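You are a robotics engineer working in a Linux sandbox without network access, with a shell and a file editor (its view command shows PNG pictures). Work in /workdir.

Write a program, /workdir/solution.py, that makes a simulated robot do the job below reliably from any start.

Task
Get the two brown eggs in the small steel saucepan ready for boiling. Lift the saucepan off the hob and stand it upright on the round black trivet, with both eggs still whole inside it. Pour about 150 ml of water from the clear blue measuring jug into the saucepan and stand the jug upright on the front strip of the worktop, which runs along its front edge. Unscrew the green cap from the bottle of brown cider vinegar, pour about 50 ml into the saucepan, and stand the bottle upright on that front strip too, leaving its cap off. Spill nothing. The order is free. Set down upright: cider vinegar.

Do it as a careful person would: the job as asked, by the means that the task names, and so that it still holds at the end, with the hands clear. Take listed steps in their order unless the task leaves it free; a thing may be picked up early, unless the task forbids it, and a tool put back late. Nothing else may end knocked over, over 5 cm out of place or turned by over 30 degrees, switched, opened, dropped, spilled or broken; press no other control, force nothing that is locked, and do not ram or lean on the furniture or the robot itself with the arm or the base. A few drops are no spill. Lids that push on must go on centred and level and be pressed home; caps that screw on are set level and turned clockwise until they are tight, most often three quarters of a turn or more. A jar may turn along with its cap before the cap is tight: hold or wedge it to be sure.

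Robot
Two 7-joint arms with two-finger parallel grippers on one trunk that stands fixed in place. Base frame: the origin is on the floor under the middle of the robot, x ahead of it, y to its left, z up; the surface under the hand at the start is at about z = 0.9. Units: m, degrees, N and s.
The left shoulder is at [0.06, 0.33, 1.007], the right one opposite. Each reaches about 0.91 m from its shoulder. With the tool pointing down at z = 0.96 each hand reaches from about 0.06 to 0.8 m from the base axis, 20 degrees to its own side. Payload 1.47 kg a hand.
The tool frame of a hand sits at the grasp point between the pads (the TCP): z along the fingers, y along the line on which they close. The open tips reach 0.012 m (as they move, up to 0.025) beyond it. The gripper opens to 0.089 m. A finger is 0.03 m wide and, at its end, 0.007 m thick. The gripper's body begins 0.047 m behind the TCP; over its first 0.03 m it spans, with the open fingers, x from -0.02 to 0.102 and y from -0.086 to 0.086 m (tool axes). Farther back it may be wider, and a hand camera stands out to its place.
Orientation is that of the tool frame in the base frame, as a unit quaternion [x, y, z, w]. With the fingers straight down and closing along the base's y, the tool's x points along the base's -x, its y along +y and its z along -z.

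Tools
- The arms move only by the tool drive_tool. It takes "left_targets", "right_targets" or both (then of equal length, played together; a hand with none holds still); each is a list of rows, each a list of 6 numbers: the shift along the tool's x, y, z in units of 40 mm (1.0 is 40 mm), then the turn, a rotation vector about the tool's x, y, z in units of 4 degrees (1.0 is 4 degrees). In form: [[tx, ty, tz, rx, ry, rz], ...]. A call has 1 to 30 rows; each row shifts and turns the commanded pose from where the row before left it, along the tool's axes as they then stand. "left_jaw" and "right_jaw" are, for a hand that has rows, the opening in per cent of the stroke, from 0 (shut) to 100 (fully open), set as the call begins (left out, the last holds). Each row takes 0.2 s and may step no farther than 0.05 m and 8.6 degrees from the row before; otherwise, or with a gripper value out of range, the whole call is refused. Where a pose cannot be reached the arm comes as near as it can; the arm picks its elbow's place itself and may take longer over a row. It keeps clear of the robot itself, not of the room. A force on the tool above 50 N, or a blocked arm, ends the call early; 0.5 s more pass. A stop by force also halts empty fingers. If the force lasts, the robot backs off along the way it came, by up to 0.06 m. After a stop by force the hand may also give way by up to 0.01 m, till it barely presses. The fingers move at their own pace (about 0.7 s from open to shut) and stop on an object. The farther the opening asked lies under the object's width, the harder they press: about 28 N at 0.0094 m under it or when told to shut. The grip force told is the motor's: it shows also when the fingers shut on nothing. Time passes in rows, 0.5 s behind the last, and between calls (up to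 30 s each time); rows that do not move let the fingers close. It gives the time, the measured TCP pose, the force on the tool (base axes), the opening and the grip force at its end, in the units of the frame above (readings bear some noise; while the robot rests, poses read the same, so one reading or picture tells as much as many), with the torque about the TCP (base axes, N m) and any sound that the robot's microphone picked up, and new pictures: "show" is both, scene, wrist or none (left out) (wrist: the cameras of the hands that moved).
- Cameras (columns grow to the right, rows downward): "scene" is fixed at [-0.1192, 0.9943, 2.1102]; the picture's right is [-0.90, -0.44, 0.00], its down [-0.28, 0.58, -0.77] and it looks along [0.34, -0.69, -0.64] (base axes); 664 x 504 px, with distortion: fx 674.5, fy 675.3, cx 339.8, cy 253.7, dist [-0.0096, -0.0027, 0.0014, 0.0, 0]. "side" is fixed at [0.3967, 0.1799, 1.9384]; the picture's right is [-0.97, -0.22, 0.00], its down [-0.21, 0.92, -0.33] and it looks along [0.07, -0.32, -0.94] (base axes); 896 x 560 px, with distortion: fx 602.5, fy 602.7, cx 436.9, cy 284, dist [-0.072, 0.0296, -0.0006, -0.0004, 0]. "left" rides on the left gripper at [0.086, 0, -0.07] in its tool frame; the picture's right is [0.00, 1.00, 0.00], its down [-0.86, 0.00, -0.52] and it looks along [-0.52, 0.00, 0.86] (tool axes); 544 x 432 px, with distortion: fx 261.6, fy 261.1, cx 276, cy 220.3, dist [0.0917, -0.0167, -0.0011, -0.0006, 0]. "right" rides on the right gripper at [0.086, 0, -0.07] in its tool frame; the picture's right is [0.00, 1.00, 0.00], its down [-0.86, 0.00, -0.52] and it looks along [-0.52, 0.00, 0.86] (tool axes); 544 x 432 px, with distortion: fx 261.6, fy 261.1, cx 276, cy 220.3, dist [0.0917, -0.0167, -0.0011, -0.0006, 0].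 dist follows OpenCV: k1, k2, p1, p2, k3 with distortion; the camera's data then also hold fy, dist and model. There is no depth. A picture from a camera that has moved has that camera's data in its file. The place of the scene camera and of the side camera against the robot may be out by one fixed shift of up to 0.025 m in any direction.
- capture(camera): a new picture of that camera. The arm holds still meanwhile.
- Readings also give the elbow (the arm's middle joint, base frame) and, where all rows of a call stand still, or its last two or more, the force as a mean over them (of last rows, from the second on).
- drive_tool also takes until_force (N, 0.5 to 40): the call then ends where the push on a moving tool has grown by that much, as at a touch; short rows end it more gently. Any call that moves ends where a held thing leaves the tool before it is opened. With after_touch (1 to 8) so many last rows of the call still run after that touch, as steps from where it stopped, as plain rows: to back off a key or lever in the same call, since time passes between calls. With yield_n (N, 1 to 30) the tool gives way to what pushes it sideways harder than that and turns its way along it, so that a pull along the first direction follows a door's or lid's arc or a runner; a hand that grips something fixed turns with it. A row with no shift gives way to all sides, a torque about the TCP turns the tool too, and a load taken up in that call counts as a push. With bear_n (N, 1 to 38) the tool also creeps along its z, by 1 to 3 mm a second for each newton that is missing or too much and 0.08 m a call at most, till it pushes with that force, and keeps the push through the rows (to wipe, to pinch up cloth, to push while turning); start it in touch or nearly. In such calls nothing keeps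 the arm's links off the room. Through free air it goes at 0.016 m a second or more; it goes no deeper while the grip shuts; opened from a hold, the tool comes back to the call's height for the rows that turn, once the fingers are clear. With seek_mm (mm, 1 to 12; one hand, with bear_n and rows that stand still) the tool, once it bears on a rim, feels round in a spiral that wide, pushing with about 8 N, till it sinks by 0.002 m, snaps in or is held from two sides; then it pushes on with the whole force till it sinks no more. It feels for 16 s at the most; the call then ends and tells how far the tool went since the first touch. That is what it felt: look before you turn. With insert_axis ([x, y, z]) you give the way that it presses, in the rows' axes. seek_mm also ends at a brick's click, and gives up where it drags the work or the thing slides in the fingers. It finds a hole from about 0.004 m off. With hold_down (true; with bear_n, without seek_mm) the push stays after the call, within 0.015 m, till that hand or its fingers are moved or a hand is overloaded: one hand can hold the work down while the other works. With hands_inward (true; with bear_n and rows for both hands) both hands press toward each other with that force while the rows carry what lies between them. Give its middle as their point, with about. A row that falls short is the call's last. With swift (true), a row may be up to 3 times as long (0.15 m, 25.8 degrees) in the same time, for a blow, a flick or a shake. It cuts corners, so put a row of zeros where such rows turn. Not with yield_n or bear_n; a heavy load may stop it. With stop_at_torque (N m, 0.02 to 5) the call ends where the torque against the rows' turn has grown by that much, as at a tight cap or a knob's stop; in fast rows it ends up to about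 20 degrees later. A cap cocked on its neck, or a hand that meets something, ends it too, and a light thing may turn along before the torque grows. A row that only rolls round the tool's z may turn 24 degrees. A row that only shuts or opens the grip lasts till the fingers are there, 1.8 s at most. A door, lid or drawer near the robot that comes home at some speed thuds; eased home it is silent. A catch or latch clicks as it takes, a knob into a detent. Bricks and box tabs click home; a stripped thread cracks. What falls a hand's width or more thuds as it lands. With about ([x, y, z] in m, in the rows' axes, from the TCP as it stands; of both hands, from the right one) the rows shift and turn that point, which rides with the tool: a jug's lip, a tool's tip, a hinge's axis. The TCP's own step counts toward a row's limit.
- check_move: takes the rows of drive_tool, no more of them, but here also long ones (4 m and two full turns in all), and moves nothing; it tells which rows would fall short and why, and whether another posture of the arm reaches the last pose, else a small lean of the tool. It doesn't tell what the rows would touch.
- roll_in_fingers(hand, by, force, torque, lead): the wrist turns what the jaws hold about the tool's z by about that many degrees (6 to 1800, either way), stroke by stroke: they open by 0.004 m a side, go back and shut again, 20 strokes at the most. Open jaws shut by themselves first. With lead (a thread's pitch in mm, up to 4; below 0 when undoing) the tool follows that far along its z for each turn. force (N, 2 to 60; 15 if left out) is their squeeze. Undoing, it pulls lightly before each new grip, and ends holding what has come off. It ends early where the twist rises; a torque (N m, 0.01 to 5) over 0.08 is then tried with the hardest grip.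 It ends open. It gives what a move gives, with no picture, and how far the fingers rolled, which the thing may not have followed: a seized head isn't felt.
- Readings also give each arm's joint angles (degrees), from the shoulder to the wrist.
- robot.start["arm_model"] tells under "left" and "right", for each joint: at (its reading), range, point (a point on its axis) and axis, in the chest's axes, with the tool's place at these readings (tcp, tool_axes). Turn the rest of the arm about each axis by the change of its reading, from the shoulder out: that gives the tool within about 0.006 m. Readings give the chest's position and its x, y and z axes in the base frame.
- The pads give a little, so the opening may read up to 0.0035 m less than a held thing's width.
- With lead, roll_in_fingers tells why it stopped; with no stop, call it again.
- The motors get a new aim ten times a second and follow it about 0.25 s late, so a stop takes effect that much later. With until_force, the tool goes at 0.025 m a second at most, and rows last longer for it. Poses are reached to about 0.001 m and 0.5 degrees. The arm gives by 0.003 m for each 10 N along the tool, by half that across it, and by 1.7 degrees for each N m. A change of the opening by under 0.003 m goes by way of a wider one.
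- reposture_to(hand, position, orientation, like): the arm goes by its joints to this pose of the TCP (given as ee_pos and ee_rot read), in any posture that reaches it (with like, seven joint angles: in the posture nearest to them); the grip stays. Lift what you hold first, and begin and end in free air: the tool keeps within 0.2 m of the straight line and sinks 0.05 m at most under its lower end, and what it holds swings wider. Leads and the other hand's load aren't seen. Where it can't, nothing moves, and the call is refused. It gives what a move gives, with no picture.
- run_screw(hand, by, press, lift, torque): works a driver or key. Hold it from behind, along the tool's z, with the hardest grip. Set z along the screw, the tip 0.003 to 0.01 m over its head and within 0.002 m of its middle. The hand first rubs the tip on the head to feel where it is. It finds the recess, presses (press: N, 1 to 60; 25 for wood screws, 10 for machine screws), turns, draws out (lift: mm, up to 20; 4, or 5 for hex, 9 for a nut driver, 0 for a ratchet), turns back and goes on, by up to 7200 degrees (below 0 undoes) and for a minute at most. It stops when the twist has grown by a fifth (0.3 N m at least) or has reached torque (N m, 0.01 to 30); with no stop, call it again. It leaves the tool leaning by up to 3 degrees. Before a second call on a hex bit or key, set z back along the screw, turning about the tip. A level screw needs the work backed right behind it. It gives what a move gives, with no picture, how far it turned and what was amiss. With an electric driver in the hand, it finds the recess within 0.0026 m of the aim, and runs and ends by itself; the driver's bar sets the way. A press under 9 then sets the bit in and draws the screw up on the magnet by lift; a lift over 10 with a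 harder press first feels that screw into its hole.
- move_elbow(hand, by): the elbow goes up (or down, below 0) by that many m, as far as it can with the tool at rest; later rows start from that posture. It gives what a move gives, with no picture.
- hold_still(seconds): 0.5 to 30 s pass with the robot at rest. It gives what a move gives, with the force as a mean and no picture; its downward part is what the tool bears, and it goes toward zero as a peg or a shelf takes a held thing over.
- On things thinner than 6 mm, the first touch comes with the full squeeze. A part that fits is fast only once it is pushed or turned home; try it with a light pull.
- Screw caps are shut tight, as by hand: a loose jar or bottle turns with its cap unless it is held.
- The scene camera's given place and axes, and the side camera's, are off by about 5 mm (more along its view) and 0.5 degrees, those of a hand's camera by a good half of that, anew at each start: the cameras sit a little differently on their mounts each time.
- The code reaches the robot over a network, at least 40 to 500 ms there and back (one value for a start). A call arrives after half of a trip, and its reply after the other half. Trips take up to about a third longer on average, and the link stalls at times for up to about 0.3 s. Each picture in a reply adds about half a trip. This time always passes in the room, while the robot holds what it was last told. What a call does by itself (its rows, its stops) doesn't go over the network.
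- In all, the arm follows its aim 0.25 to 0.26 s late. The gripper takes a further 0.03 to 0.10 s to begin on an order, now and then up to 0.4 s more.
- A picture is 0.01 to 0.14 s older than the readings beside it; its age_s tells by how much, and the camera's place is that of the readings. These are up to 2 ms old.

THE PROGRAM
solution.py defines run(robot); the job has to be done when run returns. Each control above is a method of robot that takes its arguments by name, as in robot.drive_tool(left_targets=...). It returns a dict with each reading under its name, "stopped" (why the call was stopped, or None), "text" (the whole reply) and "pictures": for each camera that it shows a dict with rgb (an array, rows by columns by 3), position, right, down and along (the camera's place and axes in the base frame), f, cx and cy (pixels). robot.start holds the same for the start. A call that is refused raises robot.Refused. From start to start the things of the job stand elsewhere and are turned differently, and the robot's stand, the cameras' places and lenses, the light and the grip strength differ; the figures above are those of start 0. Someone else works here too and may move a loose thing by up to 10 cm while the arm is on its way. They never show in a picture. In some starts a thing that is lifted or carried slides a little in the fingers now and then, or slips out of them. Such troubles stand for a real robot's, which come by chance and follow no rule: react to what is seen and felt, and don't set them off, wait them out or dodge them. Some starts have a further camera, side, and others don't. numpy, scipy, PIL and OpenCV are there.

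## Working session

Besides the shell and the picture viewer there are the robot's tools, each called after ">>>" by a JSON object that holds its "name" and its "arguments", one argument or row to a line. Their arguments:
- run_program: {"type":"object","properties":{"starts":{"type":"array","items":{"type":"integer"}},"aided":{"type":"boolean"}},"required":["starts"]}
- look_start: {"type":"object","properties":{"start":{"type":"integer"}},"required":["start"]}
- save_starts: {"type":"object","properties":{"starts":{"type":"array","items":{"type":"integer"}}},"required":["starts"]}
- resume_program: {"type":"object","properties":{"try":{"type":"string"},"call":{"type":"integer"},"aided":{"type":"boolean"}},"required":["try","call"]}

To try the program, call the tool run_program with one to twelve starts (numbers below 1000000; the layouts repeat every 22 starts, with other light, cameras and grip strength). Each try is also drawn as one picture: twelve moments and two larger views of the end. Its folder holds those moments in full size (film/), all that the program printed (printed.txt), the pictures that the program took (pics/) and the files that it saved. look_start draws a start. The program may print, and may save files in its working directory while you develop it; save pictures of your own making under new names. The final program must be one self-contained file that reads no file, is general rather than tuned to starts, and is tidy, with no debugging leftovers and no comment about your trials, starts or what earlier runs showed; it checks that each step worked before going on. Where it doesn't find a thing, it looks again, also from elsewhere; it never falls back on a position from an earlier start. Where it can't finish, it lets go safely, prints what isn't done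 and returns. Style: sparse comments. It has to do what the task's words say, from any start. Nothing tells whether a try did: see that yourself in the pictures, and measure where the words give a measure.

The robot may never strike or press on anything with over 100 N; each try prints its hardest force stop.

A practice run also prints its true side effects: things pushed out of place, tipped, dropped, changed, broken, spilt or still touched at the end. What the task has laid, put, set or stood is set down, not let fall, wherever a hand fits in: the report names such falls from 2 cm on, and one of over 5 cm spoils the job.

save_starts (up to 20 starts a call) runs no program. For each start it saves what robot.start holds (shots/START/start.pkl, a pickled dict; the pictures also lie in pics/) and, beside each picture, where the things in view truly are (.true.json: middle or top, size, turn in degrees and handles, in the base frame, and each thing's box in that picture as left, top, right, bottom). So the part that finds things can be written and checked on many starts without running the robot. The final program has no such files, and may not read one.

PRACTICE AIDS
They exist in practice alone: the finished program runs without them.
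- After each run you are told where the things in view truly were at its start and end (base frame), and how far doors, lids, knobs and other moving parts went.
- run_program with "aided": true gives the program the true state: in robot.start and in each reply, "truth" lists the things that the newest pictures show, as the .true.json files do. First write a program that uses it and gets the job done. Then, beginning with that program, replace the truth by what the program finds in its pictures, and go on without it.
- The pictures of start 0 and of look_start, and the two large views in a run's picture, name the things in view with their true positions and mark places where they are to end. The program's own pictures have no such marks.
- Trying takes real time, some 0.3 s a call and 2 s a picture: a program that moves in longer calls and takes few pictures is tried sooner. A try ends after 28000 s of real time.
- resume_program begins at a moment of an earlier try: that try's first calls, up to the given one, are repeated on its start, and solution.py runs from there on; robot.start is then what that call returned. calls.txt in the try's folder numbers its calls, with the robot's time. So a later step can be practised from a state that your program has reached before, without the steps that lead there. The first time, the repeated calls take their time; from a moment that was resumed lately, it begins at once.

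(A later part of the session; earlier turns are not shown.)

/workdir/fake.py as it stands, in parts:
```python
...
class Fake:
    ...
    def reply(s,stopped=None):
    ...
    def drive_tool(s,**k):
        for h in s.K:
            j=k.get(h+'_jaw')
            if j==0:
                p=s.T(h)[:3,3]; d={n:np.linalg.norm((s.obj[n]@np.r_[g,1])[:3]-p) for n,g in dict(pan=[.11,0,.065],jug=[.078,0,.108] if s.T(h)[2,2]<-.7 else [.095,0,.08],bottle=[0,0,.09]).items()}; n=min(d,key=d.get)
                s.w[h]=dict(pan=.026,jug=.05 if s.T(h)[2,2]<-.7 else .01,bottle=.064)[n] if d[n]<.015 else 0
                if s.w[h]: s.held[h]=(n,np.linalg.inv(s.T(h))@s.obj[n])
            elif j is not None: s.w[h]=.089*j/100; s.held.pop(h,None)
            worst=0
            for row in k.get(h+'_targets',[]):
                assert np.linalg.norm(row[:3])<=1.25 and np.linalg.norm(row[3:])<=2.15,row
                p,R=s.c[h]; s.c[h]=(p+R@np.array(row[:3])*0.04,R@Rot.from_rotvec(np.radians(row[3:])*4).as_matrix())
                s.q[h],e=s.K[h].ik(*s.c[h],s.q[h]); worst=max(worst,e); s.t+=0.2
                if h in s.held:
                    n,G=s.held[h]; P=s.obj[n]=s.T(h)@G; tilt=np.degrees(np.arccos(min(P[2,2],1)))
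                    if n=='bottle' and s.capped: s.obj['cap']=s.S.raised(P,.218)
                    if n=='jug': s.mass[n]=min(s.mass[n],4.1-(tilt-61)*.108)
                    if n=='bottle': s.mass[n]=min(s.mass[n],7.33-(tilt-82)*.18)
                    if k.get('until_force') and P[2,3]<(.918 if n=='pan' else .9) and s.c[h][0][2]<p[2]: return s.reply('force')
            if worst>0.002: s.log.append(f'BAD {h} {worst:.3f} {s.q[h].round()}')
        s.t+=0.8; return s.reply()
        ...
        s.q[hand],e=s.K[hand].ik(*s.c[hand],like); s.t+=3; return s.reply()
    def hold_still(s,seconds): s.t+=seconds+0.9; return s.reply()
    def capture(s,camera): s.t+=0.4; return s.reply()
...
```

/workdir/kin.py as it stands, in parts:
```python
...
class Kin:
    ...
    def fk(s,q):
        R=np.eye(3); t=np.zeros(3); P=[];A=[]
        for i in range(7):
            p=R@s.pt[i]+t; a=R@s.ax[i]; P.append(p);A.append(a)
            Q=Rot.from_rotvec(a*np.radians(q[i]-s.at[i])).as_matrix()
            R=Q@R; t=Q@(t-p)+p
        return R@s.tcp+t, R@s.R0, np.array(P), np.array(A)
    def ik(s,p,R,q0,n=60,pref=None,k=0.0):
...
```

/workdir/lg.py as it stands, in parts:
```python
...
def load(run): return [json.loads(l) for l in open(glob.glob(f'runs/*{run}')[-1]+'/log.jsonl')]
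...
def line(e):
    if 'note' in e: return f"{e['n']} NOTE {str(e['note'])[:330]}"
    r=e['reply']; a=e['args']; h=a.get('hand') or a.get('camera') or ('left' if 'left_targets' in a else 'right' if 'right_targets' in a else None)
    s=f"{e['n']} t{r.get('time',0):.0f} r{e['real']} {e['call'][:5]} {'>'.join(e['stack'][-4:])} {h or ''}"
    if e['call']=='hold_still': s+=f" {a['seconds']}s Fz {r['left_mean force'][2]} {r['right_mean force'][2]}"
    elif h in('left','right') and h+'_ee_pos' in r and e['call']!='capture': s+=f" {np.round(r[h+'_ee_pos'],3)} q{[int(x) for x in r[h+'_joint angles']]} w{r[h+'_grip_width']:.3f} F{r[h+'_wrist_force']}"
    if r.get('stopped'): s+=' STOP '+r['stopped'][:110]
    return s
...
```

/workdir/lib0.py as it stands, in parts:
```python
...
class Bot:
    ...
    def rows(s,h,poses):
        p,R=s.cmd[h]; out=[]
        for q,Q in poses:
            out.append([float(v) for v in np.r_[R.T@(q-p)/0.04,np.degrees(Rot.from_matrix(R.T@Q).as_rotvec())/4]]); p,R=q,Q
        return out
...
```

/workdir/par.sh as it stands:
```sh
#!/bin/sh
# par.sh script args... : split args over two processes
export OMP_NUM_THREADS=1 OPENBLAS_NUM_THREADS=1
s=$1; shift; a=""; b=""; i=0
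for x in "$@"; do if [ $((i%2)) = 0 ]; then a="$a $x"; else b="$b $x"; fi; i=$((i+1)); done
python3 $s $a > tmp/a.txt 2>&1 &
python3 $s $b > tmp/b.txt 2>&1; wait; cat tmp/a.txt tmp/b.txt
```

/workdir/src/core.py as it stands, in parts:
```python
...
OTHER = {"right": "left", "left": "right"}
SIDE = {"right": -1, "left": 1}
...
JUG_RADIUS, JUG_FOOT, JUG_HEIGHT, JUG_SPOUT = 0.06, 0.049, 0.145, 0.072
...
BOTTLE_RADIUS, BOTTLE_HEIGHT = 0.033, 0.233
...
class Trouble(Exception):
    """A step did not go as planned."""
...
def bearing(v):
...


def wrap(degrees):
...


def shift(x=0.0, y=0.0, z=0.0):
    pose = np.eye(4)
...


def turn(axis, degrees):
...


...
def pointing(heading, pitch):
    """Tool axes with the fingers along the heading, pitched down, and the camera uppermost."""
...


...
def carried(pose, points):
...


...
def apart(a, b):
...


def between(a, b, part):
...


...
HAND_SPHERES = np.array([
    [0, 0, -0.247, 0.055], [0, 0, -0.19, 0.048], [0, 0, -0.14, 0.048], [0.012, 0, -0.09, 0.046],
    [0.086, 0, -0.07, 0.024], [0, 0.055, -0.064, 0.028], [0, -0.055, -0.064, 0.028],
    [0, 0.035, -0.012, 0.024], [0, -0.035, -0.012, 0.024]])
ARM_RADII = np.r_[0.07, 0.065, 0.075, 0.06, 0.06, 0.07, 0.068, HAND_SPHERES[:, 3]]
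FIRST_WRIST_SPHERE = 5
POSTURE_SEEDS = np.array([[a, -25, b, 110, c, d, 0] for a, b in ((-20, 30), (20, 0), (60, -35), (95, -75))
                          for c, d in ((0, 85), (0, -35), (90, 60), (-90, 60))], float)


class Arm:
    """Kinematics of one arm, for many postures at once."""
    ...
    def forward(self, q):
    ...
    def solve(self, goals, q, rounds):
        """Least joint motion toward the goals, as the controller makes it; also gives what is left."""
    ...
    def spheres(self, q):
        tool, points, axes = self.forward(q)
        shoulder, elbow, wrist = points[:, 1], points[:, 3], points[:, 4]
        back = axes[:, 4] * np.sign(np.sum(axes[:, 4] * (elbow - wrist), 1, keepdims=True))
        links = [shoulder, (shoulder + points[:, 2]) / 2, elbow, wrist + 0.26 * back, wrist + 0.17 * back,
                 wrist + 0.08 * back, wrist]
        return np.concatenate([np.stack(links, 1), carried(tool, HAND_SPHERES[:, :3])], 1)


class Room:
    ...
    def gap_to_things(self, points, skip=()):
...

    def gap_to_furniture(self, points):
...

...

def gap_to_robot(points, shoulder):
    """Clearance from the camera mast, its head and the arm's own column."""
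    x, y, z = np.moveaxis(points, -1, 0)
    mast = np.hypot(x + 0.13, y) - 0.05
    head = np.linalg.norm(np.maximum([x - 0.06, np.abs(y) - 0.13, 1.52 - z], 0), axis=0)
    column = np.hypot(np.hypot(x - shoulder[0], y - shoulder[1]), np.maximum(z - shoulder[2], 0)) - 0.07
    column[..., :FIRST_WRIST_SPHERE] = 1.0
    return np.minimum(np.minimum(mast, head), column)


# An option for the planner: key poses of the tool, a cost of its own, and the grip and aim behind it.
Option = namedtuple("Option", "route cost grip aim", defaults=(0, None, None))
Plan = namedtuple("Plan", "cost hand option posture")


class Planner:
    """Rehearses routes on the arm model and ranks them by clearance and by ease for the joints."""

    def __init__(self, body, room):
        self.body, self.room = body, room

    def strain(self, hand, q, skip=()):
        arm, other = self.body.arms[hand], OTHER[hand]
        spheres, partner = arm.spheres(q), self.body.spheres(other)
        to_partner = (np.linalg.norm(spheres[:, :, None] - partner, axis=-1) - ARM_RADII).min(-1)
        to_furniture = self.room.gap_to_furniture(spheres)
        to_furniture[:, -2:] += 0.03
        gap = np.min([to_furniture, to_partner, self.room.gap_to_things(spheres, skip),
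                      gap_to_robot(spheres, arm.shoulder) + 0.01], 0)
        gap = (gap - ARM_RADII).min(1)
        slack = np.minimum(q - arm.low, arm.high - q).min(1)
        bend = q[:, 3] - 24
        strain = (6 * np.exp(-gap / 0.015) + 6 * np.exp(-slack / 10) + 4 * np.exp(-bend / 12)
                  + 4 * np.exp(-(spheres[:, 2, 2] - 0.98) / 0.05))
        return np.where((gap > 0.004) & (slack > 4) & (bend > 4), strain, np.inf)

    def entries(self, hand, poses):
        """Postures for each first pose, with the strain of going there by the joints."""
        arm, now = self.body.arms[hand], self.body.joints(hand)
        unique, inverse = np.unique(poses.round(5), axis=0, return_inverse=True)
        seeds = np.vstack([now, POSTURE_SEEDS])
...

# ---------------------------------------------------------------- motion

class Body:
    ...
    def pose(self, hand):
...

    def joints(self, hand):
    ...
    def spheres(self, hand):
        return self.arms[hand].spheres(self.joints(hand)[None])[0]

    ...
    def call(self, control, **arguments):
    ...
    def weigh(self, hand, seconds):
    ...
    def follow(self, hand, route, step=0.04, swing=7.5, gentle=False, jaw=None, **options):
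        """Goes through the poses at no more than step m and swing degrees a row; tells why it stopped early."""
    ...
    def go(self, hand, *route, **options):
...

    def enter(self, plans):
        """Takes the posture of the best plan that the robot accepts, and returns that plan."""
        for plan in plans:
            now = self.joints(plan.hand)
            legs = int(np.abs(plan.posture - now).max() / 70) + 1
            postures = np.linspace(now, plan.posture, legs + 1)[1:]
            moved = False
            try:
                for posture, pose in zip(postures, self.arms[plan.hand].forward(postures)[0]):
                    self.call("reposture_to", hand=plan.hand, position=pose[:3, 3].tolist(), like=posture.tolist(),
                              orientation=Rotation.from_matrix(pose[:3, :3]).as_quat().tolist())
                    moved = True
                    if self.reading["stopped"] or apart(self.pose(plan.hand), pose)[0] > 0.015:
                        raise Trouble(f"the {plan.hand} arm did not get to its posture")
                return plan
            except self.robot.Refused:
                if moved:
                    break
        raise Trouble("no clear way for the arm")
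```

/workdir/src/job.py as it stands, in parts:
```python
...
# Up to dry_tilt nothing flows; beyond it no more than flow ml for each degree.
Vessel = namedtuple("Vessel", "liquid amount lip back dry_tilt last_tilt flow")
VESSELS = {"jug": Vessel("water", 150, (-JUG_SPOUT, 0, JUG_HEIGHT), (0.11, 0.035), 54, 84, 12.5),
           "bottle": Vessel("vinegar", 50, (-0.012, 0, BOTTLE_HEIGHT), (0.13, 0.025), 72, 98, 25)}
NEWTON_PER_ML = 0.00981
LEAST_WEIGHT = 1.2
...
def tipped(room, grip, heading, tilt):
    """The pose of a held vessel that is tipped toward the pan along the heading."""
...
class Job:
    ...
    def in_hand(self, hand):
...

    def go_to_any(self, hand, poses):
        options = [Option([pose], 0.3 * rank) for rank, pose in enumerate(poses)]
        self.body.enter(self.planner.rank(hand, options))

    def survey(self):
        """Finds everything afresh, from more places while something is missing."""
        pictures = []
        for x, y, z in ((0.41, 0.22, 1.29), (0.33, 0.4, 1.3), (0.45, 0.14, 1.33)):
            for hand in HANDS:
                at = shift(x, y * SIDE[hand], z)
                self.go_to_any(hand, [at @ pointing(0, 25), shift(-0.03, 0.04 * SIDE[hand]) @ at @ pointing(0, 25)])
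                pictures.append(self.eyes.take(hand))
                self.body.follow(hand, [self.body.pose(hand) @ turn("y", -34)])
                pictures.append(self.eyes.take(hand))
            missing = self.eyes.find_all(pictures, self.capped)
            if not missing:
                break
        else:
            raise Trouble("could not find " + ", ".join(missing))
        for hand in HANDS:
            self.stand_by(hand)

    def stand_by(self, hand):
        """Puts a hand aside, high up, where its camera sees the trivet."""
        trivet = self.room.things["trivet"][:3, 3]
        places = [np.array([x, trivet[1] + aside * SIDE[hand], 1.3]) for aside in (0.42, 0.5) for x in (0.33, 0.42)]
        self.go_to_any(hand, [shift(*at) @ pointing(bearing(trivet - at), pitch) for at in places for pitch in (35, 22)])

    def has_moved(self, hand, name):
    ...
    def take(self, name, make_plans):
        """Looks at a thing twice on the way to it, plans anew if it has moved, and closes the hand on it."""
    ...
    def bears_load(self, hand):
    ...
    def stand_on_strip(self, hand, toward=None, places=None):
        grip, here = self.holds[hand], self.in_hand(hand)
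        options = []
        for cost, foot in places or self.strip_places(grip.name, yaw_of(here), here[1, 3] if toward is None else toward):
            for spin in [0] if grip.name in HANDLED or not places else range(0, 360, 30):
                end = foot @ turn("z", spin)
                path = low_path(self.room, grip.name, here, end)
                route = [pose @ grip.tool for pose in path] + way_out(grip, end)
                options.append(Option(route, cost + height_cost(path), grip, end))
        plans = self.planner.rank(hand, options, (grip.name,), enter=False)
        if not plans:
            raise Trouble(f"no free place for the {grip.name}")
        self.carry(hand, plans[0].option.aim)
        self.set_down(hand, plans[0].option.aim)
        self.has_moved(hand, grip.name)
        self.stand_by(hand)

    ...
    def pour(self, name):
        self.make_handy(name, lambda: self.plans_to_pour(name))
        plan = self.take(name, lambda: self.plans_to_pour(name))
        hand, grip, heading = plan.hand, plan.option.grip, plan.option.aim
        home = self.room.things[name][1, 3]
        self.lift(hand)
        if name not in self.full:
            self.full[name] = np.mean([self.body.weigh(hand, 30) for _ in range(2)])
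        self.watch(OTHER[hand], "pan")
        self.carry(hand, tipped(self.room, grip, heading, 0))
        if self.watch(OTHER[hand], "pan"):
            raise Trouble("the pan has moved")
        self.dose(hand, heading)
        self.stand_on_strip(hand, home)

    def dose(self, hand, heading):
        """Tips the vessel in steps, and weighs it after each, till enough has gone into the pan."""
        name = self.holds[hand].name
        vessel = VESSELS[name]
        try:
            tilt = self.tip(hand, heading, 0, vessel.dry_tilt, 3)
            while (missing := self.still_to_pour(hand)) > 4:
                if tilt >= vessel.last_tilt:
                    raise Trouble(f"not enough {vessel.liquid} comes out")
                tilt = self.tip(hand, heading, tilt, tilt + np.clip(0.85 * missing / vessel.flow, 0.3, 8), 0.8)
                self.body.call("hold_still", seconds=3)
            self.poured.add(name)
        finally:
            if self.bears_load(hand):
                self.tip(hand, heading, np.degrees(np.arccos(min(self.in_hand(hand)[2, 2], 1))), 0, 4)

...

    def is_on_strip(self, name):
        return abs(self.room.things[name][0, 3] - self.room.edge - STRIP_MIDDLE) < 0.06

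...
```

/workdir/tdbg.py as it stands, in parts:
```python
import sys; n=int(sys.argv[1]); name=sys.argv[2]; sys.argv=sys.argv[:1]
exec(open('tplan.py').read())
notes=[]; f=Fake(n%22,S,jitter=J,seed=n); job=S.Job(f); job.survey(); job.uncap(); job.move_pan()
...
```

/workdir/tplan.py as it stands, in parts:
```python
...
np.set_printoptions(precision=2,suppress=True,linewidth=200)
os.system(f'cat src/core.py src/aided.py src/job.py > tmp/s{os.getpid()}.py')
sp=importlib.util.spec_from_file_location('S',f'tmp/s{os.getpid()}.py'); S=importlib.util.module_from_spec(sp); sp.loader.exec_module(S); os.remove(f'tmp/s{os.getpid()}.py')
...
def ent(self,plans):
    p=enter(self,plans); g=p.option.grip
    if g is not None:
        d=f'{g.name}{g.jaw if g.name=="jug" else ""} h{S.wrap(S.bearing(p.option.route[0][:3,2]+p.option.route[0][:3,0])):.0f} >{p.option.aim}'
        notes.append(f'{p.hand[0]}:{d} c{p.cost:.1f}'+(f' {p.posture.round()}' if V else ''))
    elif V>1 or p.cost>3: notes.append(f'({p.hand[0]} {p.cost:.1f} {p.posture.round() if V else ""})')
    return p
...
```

```bash
cd /workdir; cat > rp.py <<'E'
import sys,numpy as np
from lg import load
np.set_printoptions(linewidth=200,suppress=True)
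for run in sys.argv[1:]:
    L=load(run); last=None; n=0
    for e in L:
        if 'note' in e:
            if 'refused' not in e['note']: continue
            a=e['note']['args']; h=a['hand']; print(run,e['n'],h[0],'REFUSED from',np.round(last[h+'_joint angles']).astype(int),'like',np.round(a['like']).astype(int),np.round(a['position'],2),'other',np.round(last[('left' if h=='right' else 'right')+'_ee_pos'],2)); continue
        if e['call']=='reposture_to':
            a=e['args']; h=a['hand']; q=np.array(e['reply'][h+'_joint angles']); n+=1
            if np.abs(q-a['like']).max()>5: print(run,e['n'],h[0],'from',np.round(last[h+'_joint angles']).astype(int),'like',np.round(a['like']).astype(int),'got',q.round().astype(int),np.round(a['position'],2),'dt %.1f'%(e['reply']['time']-last['time']))
        if 'left_joint angles' in e['reply']: last=e['reply']
    print(run,n,'calls')
E
python3 rp.py start101 start116 start114 start124 | cut -c6-; python3 - <<'E'
import sys; sys.path.insert(0,'/workdir')
import os; os.chdir('/workdir')
from lg import load
print([e['text'] for e in load('start101') if e.get('call')=='reposture_to'][1])
E
```

```text
101 2 r from [  0 -23  19  86  19  83 -79] like [-33 -70  28 136  44  46 -17] got [  61  -29   -5  110  121  -65 -115] [ 0.41 -0.22  1.29] dt 3.8
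101 6 l from [  54  -30  -18   88  -10  120 -147] like [ 14 -48   4 112  12  81 -79] got [-18 -52  13 110  33  90 -96] [0.32 0.18 1.3 ] dt 2.7
101 7 l from [-18 -52  13 110  33  90 -96] like [-26 -67  26 137  35  42 -11] got [  61  -30   -5  110  121  -65 -115] [0.41 0.22 1.29] dt 3.9
101 45 l from [ 22 -28 -46 130 -20  71  16] like [ 52 -44 -58  90  -5 101 -25] got [ 43 -35 -60  91   4 100 -33] [0.39 0.5  1.23] dt 2.3
101 46 l from [ 43 -35 -60  91   4 100 -33] like [ 82 -61 -70  51  10 130 -65] got [ 81 -46 -99  49  31 136 -81] [0.33 0.58 1.3 ] dt 1.8
101 47 r from [ 16 -36 -27 107  41 104 -82] like [ 35   4 -29  80  20  78 -24] got [ 30   3 -24  80  19  78 -24] [ 0.6  -0.19  1.21] dt 3.0
101 67 r from [ 80 -39 -34 108  -7  82  -2] like [ 67 -62 -38 111   8  86 -50] got [ 51 -52 -37 110  21  90 -62] [ 0.33 -0.26  1.3 ] dt 2.1
101 103 r from [ 42 -15 -23 103  -1  93 -24] like [ 50 -51 -37 110  22  90 -63] got [ 25 -39 -30 108  37 100 -78] [ 0.33 -0.26  1.3 ] dt 2.6
101 130 l from [ 30 -34 -56  86  34 125 -97] like [ 81 -58 -75  51  15 131 -69] got [ 81 -46 -99  49  31 136 -81] [0.33 0.58 1.3 ] dt 2.0
101 132 r from [  4 -51  -4 123  30  69 -40] like [-18 -64  24 138  25  38  -3] got [ 29 -55   0 137 -39  43  44] [ 0.41 -0.22  1.29] dt 2.5
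101 136 l from [ 81 -46 -99  49  31 136 -81] like [ 44 -51 -44  94   9  86 -28] got [ 32 -43 -45  93  21  89 -37] [0.38 0.45 1.36] dt 2.4
101 144 l from [ 44 -47 -31  78   4 105 -25] like [ 81 -61 -70  52  11 130 -65] got [ 80 -45 -99  50  31 136 -81] [0.33 0.57 1.3 ] dt 2.2
101 145 l from [ 80 -45 -99  50  31 136 -81] like [ 54 -48 -84  90  32 111 -90] got [ 55 -39 -93  88  39 117 -97] [0.35 0.54 1.24] dt 12.2
101 189 l from [  59  -49  -86  108   28  103 -102] like [ 80 -58 -75  52  15 131 -69] got [ 79 -52 -86  52  23 132 -75] [0.33 0.57 1.3 ] dt 2.4
101 190 r from [ 51 -52 -38 109  21  90 -62] like [-13 -62  22 138  17  36   2] got [ 28 -55   0 137 -39  43  44] [ 0.41 -0.22  1.29] dt 3.0
101 202 l from [ 44 -47 -31  78   4 105 -25] like [ 81 -61 -70  52  11 130 -65] got [ 80 -45 -99  50  31 136 -81] [0.33 0.58 1.3 ] dt 2.3
101 46 calls
116 2 r from [ 10 -40  14 110  17  75 -72] like [-26 -67  26 137  35  42 -11] got [  61  -29   -5  109  121  -65 -116] [ 0.41 -0.22  1.29] dt 3.8
116 6 l from [  50  -23   -8   77   -4  126 -140] like [ 12 -45   9 107  16  84 -75] got [ -24  -16   35   67 -157  -93  102] [0.31 0.14 1.32] dt 7.3
116 7 l from [ -24  -16   35   67 -157  -93  102] like [-26 -67  26 137  35  42 -11] got [  62  -29   -6  109  121  -65 -115] [0.41 0.22 1.29] dt 6.5
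116 15 l from [  75  -28  -38   70  101  -26 -114] like [ 77 -56 -34  81  39  42 -72] got [ 62 -46 -40  79  64  53 -81] [0.34 0.4  1.68] dt 2.7
116 16 l from [ 62 -46 -40  79  64  53 -81] like [ 83 -84 -29  92 -25 108 -28] got [ 29 -37 -56  92  27 109 -80] [0.33 0.46 1.3 ] dt 2.4
116 19 r from [ 25 -10  15 109 -58  66  52] like [  32    6   40  111 -104   48  116] got [  38    5   33  111 -104   48  116] [0.39 0.22 1.14] dt 2.6
116 48 l from [ 38 -39 -43 111  -3  85  -1] like [ 51 -59 -49  93   5 102 -59] got [ 29 -37 -56  91  27 109 -81] [0.33 0.46 1.3 ] dt 2.7
116 69 l from [ 45 -44 -18 116 -14  75   6] like [ 51 -59 -49  93   5 102 -59] got [ 29 -37 -56  91  27 109 -80] [0.33 0.46 1.3 ] dt 2.8
116 113 r from [ 107  -53  -98   89   21  122 -105] like [ 46 -60 -40 107  10  91 -54] got [ 28 -48 -40 106  24  96 -68] [ 0.33 -0.38  1.3 ] dt 3.5
116 114 l from [ 29 -37 -56  91  27 109 -80] like [ 53 -67 -66 137  22  56 -85] got [ 48 -57 -65 136  33  61 -94] [0.44 0.34 1.14] dt 17.1
116 165 l from [ 66 -58 -76 119  25  81 -93] like [ 40 -48 -54  93  17 105 -71] got [ 29 -37 -55  92  27 109 -80] [0.33 0.46 1.3 ] dt 2.8
116 166 r from [ 29 -48 -40 106  24  96 -68] like [-18 -64  24 138  25  38  -3] got [ 54 -56 -10 134 -59  59  57] [ 0.41 -0.22  1.29] dt 3.7
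116 171 l from [  7 -50 -16 115  23  73 -40] like [-14 -63  22 138  19  37   1] got [  7 -57  11 139 -14  36  26] [0.41 0.22 1.29] dt 2.4
116 176 r from [ 48 -45 -28 105  -7  90 -12] like [ 40 -56 -41 107  15  93 -60] got [ 29 -48 -40 106  24  96 -68] [ 0.33 -0.38  1.3 ] dt 2.2
116 178 l from [ 26 -43 -22  99   5  91 -25] like [ 44 -52 -52  93  13 103 -66] got [ 28 -37 -55  92  27 109 -80] [0.33 0.46 1.3 ] dt 2.3
116 35 calls
114 2 r from [ -4 -27  21  92  19  81 -79] like [-34 -71  28 136  45  47 -17] got [  33  -30    9  107  137  -55 -127] [ 0.41 -0.22  1.29] dt 3.5
114 5 l REFUSED from [  57  -27  -11   80   -6  126 -136] like [ 16 -47   8 109  15  84 -73] [0.29 0.14 1.31] other [ 0.41 -0.22  1.29]
114 5 l REFUSED from [  57  -27  -11   80   -6  126 -136] like [ 19 -46   7 109   9  82 -70] [0.31 0.15 1.31] other [ 0.41 -0.22  1.29]
114 5 l REFUSED from [  57  -27  -11   80   -6  126 -136] like [ 21 -45   6 109   6  82 -68] [0.32 0.16 1.31] other [ 0.41 -0.22  1.29]
114 6 l from [  57  -27  -11   80   -6  126 -136] like [ 22 -45   6 109   6  81 -67] got [ -32  -20   35   72 -155  -91   98] [0.32 0.16 1.31] dt 6.7
114 7 l from [ -32  -20   35   72 -155  -91   98] like [-13 -62  22 138  17  36   2] got [  80  -31  -15  110  112  -73 -110] [0.41 0.22 1.29] dt 6.5
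114 39 r from [  72   34  -26   75  114   26 -105] like [ 25  -5 -14  96  84  63 -91] got [ 32  -6 -21  96  84  62 -91] [ 0.57 -0.06  1.36] dt 2.1
114 49 l from [ 73 -41 -81  73  -5 104 -12] like [ 68 -54 -68  57   1 121 -67] got [ 66 -50 -74  57   5 121 -70] [0.33 0.61 1.3 ] dt 2.0
114 69 l from [ 63 -43 -32 114 -34  84  32] like [ 67 -49 -51  85 -17 103 -17] got [ 49 -34 -54  86  -1 100 -31] [0.42 0.46 1.27] dt 2.0
114 70 l from [ 49 -34 -54  86  -1 100 -31] like [ 68 -54 -68  57   1 121 -67] got [ 67 -50 -74  57   5 121 -70] [0.33 0.61 1.3 ] dt 1.6
114 126 l from [ 55 -19 -28  62  -4 108 -42] like [ 69 -56 -65  57  -3 121 -64] got [ 65 -34 -98  56  25 125 -85] [0.33 0.61 1.3 ] dt 2.2
114 128 l from [ 59 -49 -86  91  22  88 -85] like [ 52 -67 -72 127  17  49 -82] got [ 50 -60 -73 126  25  52 -88] [0.5  0.48 1.14] dt 2.3
114 179 l from [ 38 -65 -71 128  21  60 -86] like [ 52 -56 -75  92  15  91 -80] got [ 48 -38 -86  91  31  98 -93] [0.4  0.59 1.22] dt 1.8
114 181 r from [ 37 -57 -22 122  21  73 -48] like [-13 -62  22 138  17  36   2] got [  8 -57  11 139 -14  36  26] [ 0.41 -0.22  1.29] dt 2.3
114 190 r from [ 11 -34   8 104  -5  80  18] like [ 43 -59 -24 122  15  72 -44] got [ 17 -51 -17 120  35  82 -60] [ 0.33 -0.23  1.3 ] dt 2.8
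114 42 calls
124 0 r REFUSED from [  54  -24  -10   82   -4  122 -137] like [ 14 -46   8 110  15  82 -74] [ 0.31 -0.14  1.31] other [0.32 0.05 1.27]
124 0 r REFUSED from [  54  -24  -10   82   -4  122 -137] like [ 12 -47   9 109  18  83 -76] [ 0.3  -0.14  1.31] other [0.32 0.05 1.27]
124 1 r from [  54  -24  -10   82   -4  122 -137] like [ 18 -44   7 110  10  80 -70] got [ -29  -18   36   72 -156  -90  100] [ 0.32 -0.14  1.3 ] dt 7.0
124 2 r from [ -29  -18   36   72 -156  -90  100] like [-18 -64  24 138  25  38  -3] got [  62  -30   -6  109  121  -65 -115] [ 0.41 -0.22  1.29] dt 7.5
124 7 l from [ 11 -36  14 105  17  77 -71] like [-26 -67  26 137  35  42 -11] got [  61  -29   -5  109  121  -65 -115] [0.41 0.22 1.29] dt 3.8
124 26 r from [ 95 -25 -56  51   8 124 -51] like [ 94  18 -58  61  16 109 -47] got [ 91  16 -52  61  14 108 -46] [0.36 0.06 1.21] dt 1.8
124 45 r REFUSED from [ 96 -18 -56  64  15 107 -45] like [ 95 -65 -62  40   5 139 -59] [ 0.33 -0.57  1.3 ] other [0.33 0.27 1.3 ]
124 47 r from [ 55 -36 -24 101  -4  73  -6] like [ 18 -56   6 138 -27  39  35] got [  80  -31  -15  111  112  -73 -110] [ 0.41 -0.22  1.29] dt 3.9
124 52 l from [-17 -43   7 118  38  81 -50] like [-18 -64  24 138  25  38  -3] got [  62  -30   -5  110  121  -65 -115] [0.41 0.22 1.29] dt 3.9
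124 72 l from [ 23 -29 -33 101  41 112 -88] like [ 41   9 -31  72  15  88 -19] got [ 36   8 -25  72  14  88 -18] [0.58 0.16 1.21] dt 3.7
124 92 l from [ 85 -40 -31 105  -9  89  -2] like [ 78 -64 -42 104   5  93 -52] got [ 56 -46 -43 103  24  99 -71] [0.33 0.27 1.3 ] dt 2.3
124 93 r from [103 -66 -52  29  -3 145 -53] like [ 72 -55 -48  71 -14 122 -14] got [ 52 -34 -64  70   8 121 -37] [ 0.33 -0.49  1.3 ] dt 13.0
124 129 r from [ 56 -47 -48 107 -30 107 -20] like [ 79 -56 -53  69 -15 126 -38] got [ 63 -35 -71  69   5 124 -60] [ 0.35 -0.5   1.28] dt 2.4
124 129 r REFUSED from [ 63 -35 -71  69   5 124 -60] like [101 -65 -57  31   0 144 -55] [ 0.33 -0.57  1.3 ] other [0.33 0.27 1.3 ]
124 131 r from [ 36 -45 -31 104  -6  80 -16] like [ 12 -56   9 138 -20  37  30] got [  80  -32  -15  111  112  -73 -110] [ 0.41 -0.22  1.29] dt 4.2
124 146 l from [-17 -38  21 105  11  80   5] like [ 12 -56   9 138 -20  37  30] got [  80  -32  -15  111  112  -73 -110] [0.41 0.22 1.29] dt 4.5
124 154 l from [ 82 -41 -51  89  61  32 -88] like [ 78 -64 -41 104   4  93 -51] got [ 55 -47 -43 103  24  99 -70] [0.33 0.27 1.3 ] dt 2.3
124 213 l from [-17 -43   7 118  38  81 -50] like [-18 -64  24 138  25  38  -3] got [ 54 -56 -10 134 -59  59  57] [0.41 0.22 1.29] dt 3.1
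124 218 r from [ 56 -49 -29  71  -1 110 -19] like [ 97 -65 -61  37   4 141 -58] got [ 94 -54 -91  35  25 144 -71] [ 0.33 -0.57  1.3 ] dt 2.1
124 61 calls
time: 6.0
left_ee_pos: [0.3, 0.2518, 1.2782]
left_ee_rot: [0.0, 1.0, 0.0, 0.0]
left_wrist_force: [0.0, -0.5, -0.3]
left_ft_torque: [0.0, 0.0, 0.02]
left_grip_width: 0.0889
left_finger_force: 0.1
left_joint angles: [54.5, -29.8, -18.2, 87.8, -10.4, 120.4, -146.7]
left_elbow: [0.0139, 0.4228, 1.2866]
right_ee_pos: [0.41, -0.2199, 1.2898]
right_ee_rot: [0.843, 0.0, 0.539, 0.002]
right_wrist_force: [-0.7, 1.1, 0.0]
right_ft_torque: [-0.03, 0.01, -0.02]
right_grip_width: 0.0885
right_finger_force: 0.0
right_joint angles: [61.3, -29.4, -5.2, 109.5, 120.7, -65.1, -115.1]
right_elbow: [0.0175, -0.418, 1.2886]
chest position: [-0.0001, 0.0001, 1.007]
chest axes: [[1.0, 0.0, 0.0], [0.0, 1.0, 0.0], [0.0, 0.0, 1.0]]
```

```bash
cd /workdir; cat > rp2.py <<'E'
import sys,numpy as np,pickle
from lg import load
from kin import Kin
np.set_printoptions(linewidth=200,suppress=True,precision=3)
d=pickle.load(open('shots/0/start.pkl','rb')); K=Kin(d['arm_model']['left']); rows=[]
for run in sys.argv[1:]:
    for e in load(run):
        if 'note' in e and 'refused' in e['note']: rows.append(('REF',e['note']['args']['like']))
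        elif e.get('call')=='reposture_to':
            a=e['args']; q=np.array(e['reply'][a['hand']+'_joint angles'])
            if np.abs(q-a['like']).max()>3: rows+=[('no',a['like']),('got',q)]
            else: rows.append(('ok',q))
import cv2
im=np.full((700,900,3),255,np.uint8)
for k,q in rows:
    P=K.fk(np.array(q))[2]; c={'REF':(0,0,255),'no':(0,140,255),'got':(255,0,0),'ok':(0,160,0)}[k]
    cv2.circle(im,(int(450+P[3,0]*1500),int(900-P[3,1]*1200)),4,c,-1)
for x in (-.2,-.1,0,.1,.2): cv2.line(im,(int(450+x*1500),0),(int(450+x*1500),700),(200,200,200),1); cv2.putText(im,str(x),(int(450+x*1500),690),0,.5,(0,0,0))
for y in (.2,.3,.4,.5,.6): cv2.putText(im,str(y),(5,int(900-y*1200)),0,.5,(0,0,0))
cv2.imwrite('v/a.png',im)
E
python3 rp2.py start101 start116 start114 start124
```

```text
(no output)
```

View /workdir/v/a.png

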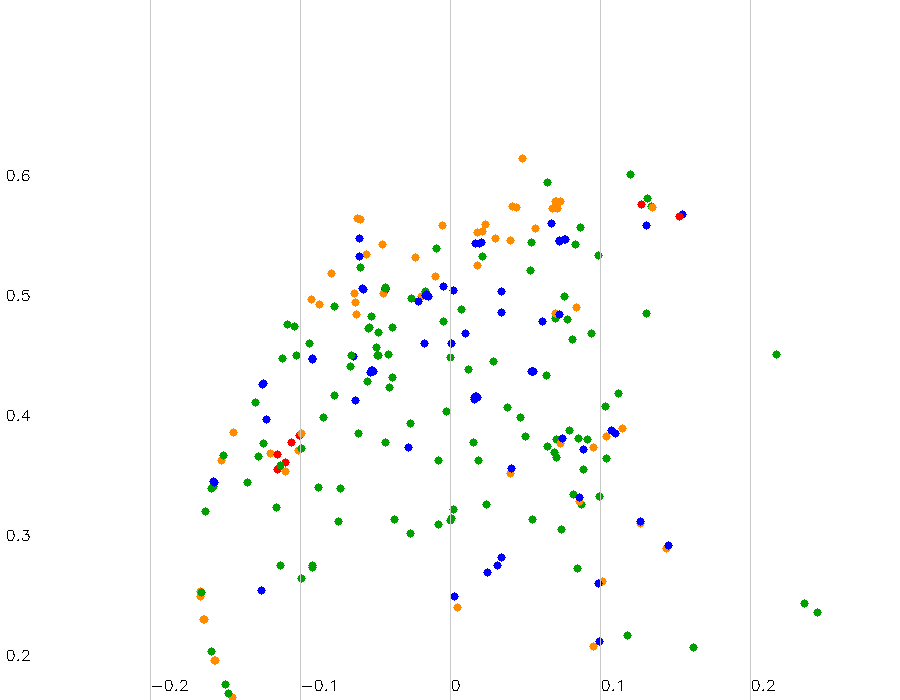

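```bash
cd /workdir; python3 - <<'E'
s=open('src/core.py').read()
a=s.index("def gap_to_robot"); b=s.index("# ---------------------------------------------------------------- motion")
s=s[:a]+'''def gap_to_robot(points, shoulder):
    """Clearance from the camera mast, its head and the arm's own column."""
    x, y, z = np.moveaxis(points, -1, 0)
    mast = np.hypot(x + 0.13, y) - 0.05
    head = np.linalg.norm(np.maximum([x - 0.06, np.abs(y) - 0.13, 1.52 - z], 0), axis=0)
    column = np.hypot(np.hypot(x - shoulder[0], y - shoulder[1]), np.maximum(z - shoulder[2], 0)) - 0.085
    column[..., :FIRST_WRIST_SPHERE] = 1.0
    return np.minimum(np.minimum(mast, head), column)


def gap_between(centres, others, radii):
    return (np.linalg.norm(centres[..., None, :] - others[..., None, :, :], axis=-1) - radii).min(-1)


# An option for the planner: key poses of the tool, a cost of its own, and the grip and aim behind it.
Option = namedtuple("Option", "route cost grip aim", defaults=(0, None, None))
Plan = namedtuple("Plan", "cost hand option posture")
LEAD_IN = np.linspace(0, 1, 17)[1:]


class Planner:
    """Rehearses routes on the arm model and ranks them by clearance and by ease for the joints."""

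    def __init__(self, body, room):
        self.body, self.room = body, room

    def strain(self, hand, q, skip=(), load=None):
        arm, partner = self.body.arms[hand], self.body.spheres(OTHER[hand])
        spheres, tool = arm.spheres(q)
        to_furniture = self.room.gap_to_furniture(spheres)
        to_furniture[:, -2:] += 0.03
        gap = np.min([to_furniture, gap_between(spheres, partner, ARM_RADII), self.room.gap_to_things(spheres, skip),
                      gap_to_robot(spheres, arm.shoulder) + 0.01], 0)
        gap = (gap - ARM_RADII).min(1)
        if load is not None:
            centres, links = carried(tool, load[..., :3]), slice(FIRST_WRIST_SPHERE)
            to_arms = np.minimum(gap_between(centres, spheres[:, links], ARM_RADII[links] + 0.05),
                                 gap_between(centres, partner, ARM_RADII))
            gap = np.minimum(gap, (to_arms - load[..., 3]).min(1))
        slack = np.minimum(q - arm.low, arm.high - q).min(1)
        bend = q[:, 3] - 24
        strain = (6 * np.exp(-gap / 0.015) + 6 * np.exp(-slack / 10) + 4 * np.exp(-bend / 12)
                  + 4 * np.exp(-(spheres[:, 2, 2] - 0.98) / 0.05))
        return np.where((gap > 0.004) & (slack > 4) & (bend > 4), strain, np.inf)

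    def lead_ins(self, hand, poses):
        """Ways to each pose that follow the tool's path under a plain turning of the joints.

        Gives for each way the pose's index, the posture that it aims at, the one it ends in, and its cost.
        """
        arm, now = self.body.arms[hand], self.body.joints(hand)
        unique, inverse = np.unique(poses.round(5), axis=0, return_inverse=True)
        seeds = np.vstack([now, POSTURE_SEEDS])
        goals = np.repeat(unique, len(seeds), 0)
        aims, left = arm.solve(goals, np.tile(seeds, (len(unique), 1)), 25)
        aims, q = wrap(aims), np.tile(now, (len(goals), 1))
        cost, jerk = np.where(left < 0.001, 0.0, np.inf), np.zeros(len(goals))
        ends = np.sort([goals[:, 2, 3], np.full(len(goals), self.body.pose(hand)[2, 3])], 0)
        for part in LEAD_IN:
            alive = np.isfinite(cost)
            guide = arm.forward(now + (aims[alive] - now) * part)[0]
            moved, left = arm.solve(guide, q[alive], 3)
            height = guide[:, 2, 3]
            strain = self.strain(hand, moved) + 10 * np.maximum(height - ends[1, alive] - 0.1, 0)
            cost[alive] = np.maximum(cost[alive], np.where((left < 0.002) & (height > ends[0, alive] - 0.04), strain, np.inf))
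            jerk[alive] = np.maximum(jerk[alive], np.abs(moved - q[alive]).max(1))
            q[alive] = moved
        cost += (jerk / 18) ** 2
        slots = (inverse.reshape(-1, 1) * len(seeds) + np.argsort(cost.reshape(len(unique), -1))[inverse.ravel(), :6]).ravel()
        return np.repeat(np.arange(len(poses)), 6), aims[slots], q[slots], cost[slots]

    def rank(self, hand, options, skip=(), lead_in=True):
        """Plans, best first. Without a lead-in, the tool goes straight to the route's first pose."""
        if not options:
            return []
        arm = self.body.arms[hand]
        routes = np.array([option.route if lead_in else [self.body.pose(hand), *option.route] for option in options])
        loads = np.array([load_spheres(option.grip) for option in options]) if options[0].grip else None
        if lead_in:
            index, aims, q, extra = self.lead_ins(hand, routes[:, 0])
        else:
            index, extra = np.arange(len(options)), np.zeros(len(options))
            aims = q = np.tile(self.body.joints(hand), (len(options), 1))
        worst, jerk = np.zeros(len(q)), np.zeros(len(q))
        for leg in range(routes.shape[1] - 1):
            length, angle = apart(routes[:, leg], routes[:, leg + 1])
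            steps = int(np.ceil(max(length.max() / 0.04, angle.max() / 10, 1)))
            span = np.maximum(np.maximum(length / 0.04, angle / 10) / steps, 0.25)
            for step in range(1, steps + 1):
                alive = np.isfinite(worst + extra)
                index, q, aims, worst, jerk, extra = (a[alive] for a in (index, q, aims, worst, jerk, extra))
                if not len(index):
                    return []
                before = q
                q, left = arm.solve(between(routes[:, leg], routes[:, leg + 1], step / steps)[index], q, 3)
                strain = self.strain(hand, q, skip, None if loads is None else loads[index])
                worst = np.maximum(worst, np.where(left < 0.002, strain, np.inf))
                jerk = np.maximum(jerk, np.abs(q - before).max(1) / span[index])
        costs = worst + 0.7 * extra + (jerk / 25) ** 2 + np.array([option.cost for option in options])[index]
        return [Plan(costs[i], hand, options[index[i]], aims[i]) for i in np.argsort(costs)[:1] if np.isfinite(costs[i])]


def load_spheres(grip):
    spheres = np.array(LOAD_SPHERES[grip.name], float)
    spheres[:, :3] = carried(np.linalg.inv(grip.tool), spheres[:, :3])
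    return spheres


'''+s[b:]
s=s.replace("carried(tool, HAND_SPHERES[:, :3])], 1)","carried(tool, HAND_SPHERES[:, :3])], 1), tool")
s=s.replace("spheres(self.joints(hand)[None])[0]","spheres(self.joints(hand)[None])[0][0]")
s=s.replace("FIRST_WRIST_SPHERE = 5\n",'''FIRST_WRIST_SPHERE = 5
LOAD_SPHERES = {"pan": [[0, 0, 0.04, 0.085], [0.14, 0, 0.07, 0.02], [0.21, 0, 0.08, 0.02]],
                "jug": [[0, 0, 0.04, 0.062], [0, 0, 0.11, 0.07], [0.08, 0, 0.08, 0.04]],
                "bottle": [[0, 0, 0.025, 0.042], [0, 0, 0.11, 0.04], [0, 0, 0.2, 0.035]],
                "cap": [[0, 0, 0, 0.016]] * 3}
''')
a=s.index('    def enter(self, plans):')
s=s[:a]+'''    def enter(self, plans):
        """Takes the tool to the first pose of the best plan, and returns that plan."""
        if not plans:
            raise Trouble("no clear way for the arm")
        plan = plans[0]
        now = self.joints(plan.hand)
        self.go(plan.hand, *self.arms[plan.hand].forward(now + np.outer(LEAD_IN, plan.posture - now))[0])
        return plan
'''
open('src/core.py','w').write(s)

s=open('src/job.py').read()
s=s.replace("enter=False","lead_in=False")
s=s.replace('''    def go_to_any(self, hand, poses):
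        options = [Option([pose], 0.3 * rank) for rank, pose in enumerate(poses)]
        self.body.enter(self.planner.rank(hand, options))
''','''    def enter_any(self, hand, routes):
        options = [Option(route, 0.2 * rank) for rank, route in enumerate(routes)]
        return self.body.enter(self.planner.rank(hand, options)).option.route
''')
s=s.replace('''                at = shift(x, y * SIDE[hand], z)
                self.go_to_any(hand, [at @ pointing(0, 25), shift(-0.03, 0.04 * SIDE[hand]) @ at @ pointing(0, 25)])
                pictures.append(self.eyes.take(hand))
                self.body.follow(hand, [self.body.pose(hand) @ turn("y", -34)])
                pictures.append(self.eyes.take(hand))
''','''                places = [shift(x, (y + aside) * SIDE[hand], z) for aside in (0, 0.04, 0.08)]
                route = self.enter_any(hand, [[at @ pointing(0, 59), shift(0.06) @ at @ pointing(0, 35)] for at in places])
                pictures.append(self.eyes.take(hand))
                self.body.follow(hand, route[1:])
                pictures.append(self.eyes.take(hand))
''')
s=s.replace('''        self.go_to_any(hand, [shift(*at) @ pointing(bearing(trivet - at), pitch) for at in places for pitch in (35, 22)])
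''','''        self.enter_any(hand, [[shift(*at) @ pointing(bearing(trivet - at), pitch)] for at in places for pitch in (35, 22)])
        self.body.call("move_elbow", hand=hand, by=0.2)
''')
s=s.replace('''Vessel = namedtuple("Vessel", "liquid amount lip back dry_tilt last_tilt flow")
VESSELS = {"jug": Vessel("water", 150, (-JUG_SPOUT, 0, JUG_HEIGHT), (0.11, 0.035), 54, 84, 12.5),
           "bottle": Vessel("vinegar", 50, (-0.012, 0, BOTTLE_HEIGHT), (0.13, 0.025), 72, 98, 25)}''','''Vessel = namedtuple("Vessel", "liquid amount lip back dry_tilt last_tilt flow weighings")
VESSELS = {"jug": Vessel("water", 150, (-JUG_SPOUT, 0, JUG_HEIGHT), (0.11, 0.035), 54, 82, 12, 1),
           "bottle": Vessel("vinegar", 50, (-0.012, 0, BOTTLE_HEIGHT), (0.13, 0.025), 73, 92, 22, 2)}''')
s=s.replace("self.full[name] = np.mean([self.body.weigh(hand, 30) for _ in range(2)])","self.full[name] = self.weight(hand, 30, VESSELS[name].weighings + 1)")
a=s.index("        try:\n            tilt = self.tip("); b=s.index("    def is_on_strip")
s=s[:a]+'''        try:
            self.tip(hand, heading, vessel.dry_tilt, 3)
            while (missing := self.still_to_pour(hand)) > 4:
                if self.tilt(hand) > vessel.last_tilt:
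                    raise Trouble(f"not enough {vessel.liquid} comes out")
                self.tip(hand, heading, self.tilt(hand) + np.clip(0.8 * missing / vessel.flow, 0.2, 8), 0.8)
                self.body.call("hold_still", seconds=3)
            self.poured.add(name)
        finally:
            if self.bears_load(hand):
                self.tip(hand, heading, 0, 4)

    def tilt(self, hand):
        return np.degrees(np.arccos(min(self.in_hand(hand)[2, 2], 1)))

    def tip(self, hand, heading, tilt, swing):
        grip, now = self.holds[hand], self.tilt(hand)
        tilts = np.linspace(now, tilt, int(abs(tilt - now) / 5) + 2)[1:]
        route = [tipped(self.room, grip, heading, tilt) @ grip.tool for tilt in tilts]
        self.body.go(hand, *route, step=0.02, swing=swing, gentle=True)

    def weight(self, hand, seconds, times=1):
        weights = [self.body.weigh(hand, seconds) for _ in range(times)]
        if min(weights) < LEAST_WEIGHT or np.ptp(weights) > 0.2:
            raise Trouble(f"the {self.holds[hand].name} does not hang freely in the hand")
        return np.mean(weights)

    def still_to_pour(self, hand):
        """In ml. The less is missing, the longer the weighing."""
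        name = self.holds[hand].name
        vessel = VESSELS[name]
        for seconds, times, enough in ((4, 1, vessel.amount - 12), (15, 1, 20), (30, vessel.weighings, 0)):
            missing = vessel.amount - (self.full[name] - self.weight(hand, seconds, times)) / NEWTON_PER_ML
            if missing > vessel.amount + 40:
                raise Trouble(f"the {name} does not hang freely in the hand")
            if missing > enough:
                break
        return missing

'''+s[b:]
open('src/job.py','w').write(s)
s=open('fake.py').read()
s=s.replace("    def hold_still(s,","""    def move_elbow(s,hand,by):
        K=s.K[hand]; q=s.q[hand]; z0=K.fk(q)[2][3,2]
        for _ in range(80):
            x,Q,P,A=K.fk(q); n=np.linalg.svd(np.vstack([np.cross(A,x-P).T,A.T]))[2][-1]*2
            c=[K.ik(*s.c[hand],q+d*n)[0] for d in (1,-1)]; z=[K.fk(v)[2][3,2]*np.sign(by) for v in c]
            if max(z)<=P[3,2]*np.sign(by)+1e-5 or abs(P[3,2]-z0)>abs(by): break
            q=c[int(np.argmax(z))]
        s.q[hand]=q; s.t+=2; return s.reply()
    def hold_still(s,""").replace("(tilt-82)*.18","(tilt-79.7)*.19")
open('fake.py','w').write(s)
s=open('tplan.py').read()
s=s.replace("{p.posture.round()}","{self.joints(p.hand).round()}").replace("p.posture.round() if","self.joints(p.hand).round() if")
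open('tplan.py','w').write(s)
E
V=2 ./par.sh tplan.py 13 14
```

```text
13  ok sim 801 cpu 57 (r 0.8 [ -9. -36.  17. 104.   6.  80.   9.])
   (l 0.9 [  7. -34.  10. 104.  -3.  80.  16.])
   (r 0.1 [ 45. -48. -36. 109.  25.  92. -67.])
   (l 0.7 [ 83. -64. -66.  51.   7. 130. -63.])
   r:bottle h89 >None c0.9 [   9.   18.   44.  100.   93.   33. -116.]
   l:cap h-150 >None c3.3 [ 130.   14. -140.   87.    9.  104. -159.]
   (r 0.2 [-32. -28.  -2. 104.  56. 122. -96.])
   (l 0.9 [  82.  -43. -106.   48.   35.  138.  -83.])
   r:pan h4 >180 c1.5 [ 39.  40.   1.  52. -29.  54.  45.]
   (r 0.3 [ 74. -67. -37. 111.   1.  86. -44.])
   r:jug80 h105 >135 c1.5 [-25.  -8.  44.  94.   6.  96. -81.]
   (r 0.0 [-17. -29. -10. 105.  52. 117. -92.])
   r:bottle h119 >40 c5.8 [ 21.  46.  28.  57.  62.  74. -97.]
   !no free place for the bottle
   (r 0.1 [-34. -28.  -0. 104.  57. 123. -96.])
   (r 1.3 [-65. -51.  26. 104.  41.  95. -30.])
   (l 4.1 [ 100.   56. -153.  103.   50.  104.  -36.])
   (r 0.3 [-30. -28.  -3. 104.  56. 122. -95.])
   (l 1.7 [  95.  -38. -125.   32.   34.  147.  -90.]) []
14  ok sim 793 cpu 37 (r 0.8 [  3. -35.  12. 105.  -1.  79.  14.])
   (l 0.8 [  0. -35.  13. 104.   1.  79.  13.])
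   (r 1.2 [ 94. -63. -66.  40.   8. 140. -61.])
   (l 0.1 [ 61. -51. -43. 104.  19.  97. -66.])
   l:bottle h-102 >None c0.5 [ -26.  -17.   12.  132.   71.  110. -122.]
   r:cap h120 >None c3.6 [102.  39. -98.  58.  46. 120. -92.]
   (l 0.2 [ -35.  -21.    1.   97.   56.  130. -102.])
   (r 3.3 [  97.  -45. -118.   35.   42.  149.  -82.])
   l:pan h4 >180 c3.2 [ 40.  47.  20.  40. -50.  72.  61.]
   (l 0.3 [ 76. -63. -42. 104.   6.  94. -53.])
   r:jug80 h-18 >180 c5.0 [  88.   37. -141.  111.   27.  101.  -32.]
   (r 1.2 [ 93. -61. -71.  40.  12. 140. -64.])
   l:bottle h-117 >280 c4.0 [ -20.   -1.   12.  116.   64.  116. -124.]
   (l 0.1 [ -34.  -21.    0.   98.   56.  130. -102.])
   (r 3.4 [ 115.   54. -152.  103.   43.   96.  -26.])
   (l 1.2 [-59. -48.  26. 105.  37.  92. -26.])
   (r 2.4 [ 102.  -44. -132.   30.   52.  153.  -83.])
   (l 0.2 [ -21.  -22.   -8.   98.   53.  126. -100.]) []
```

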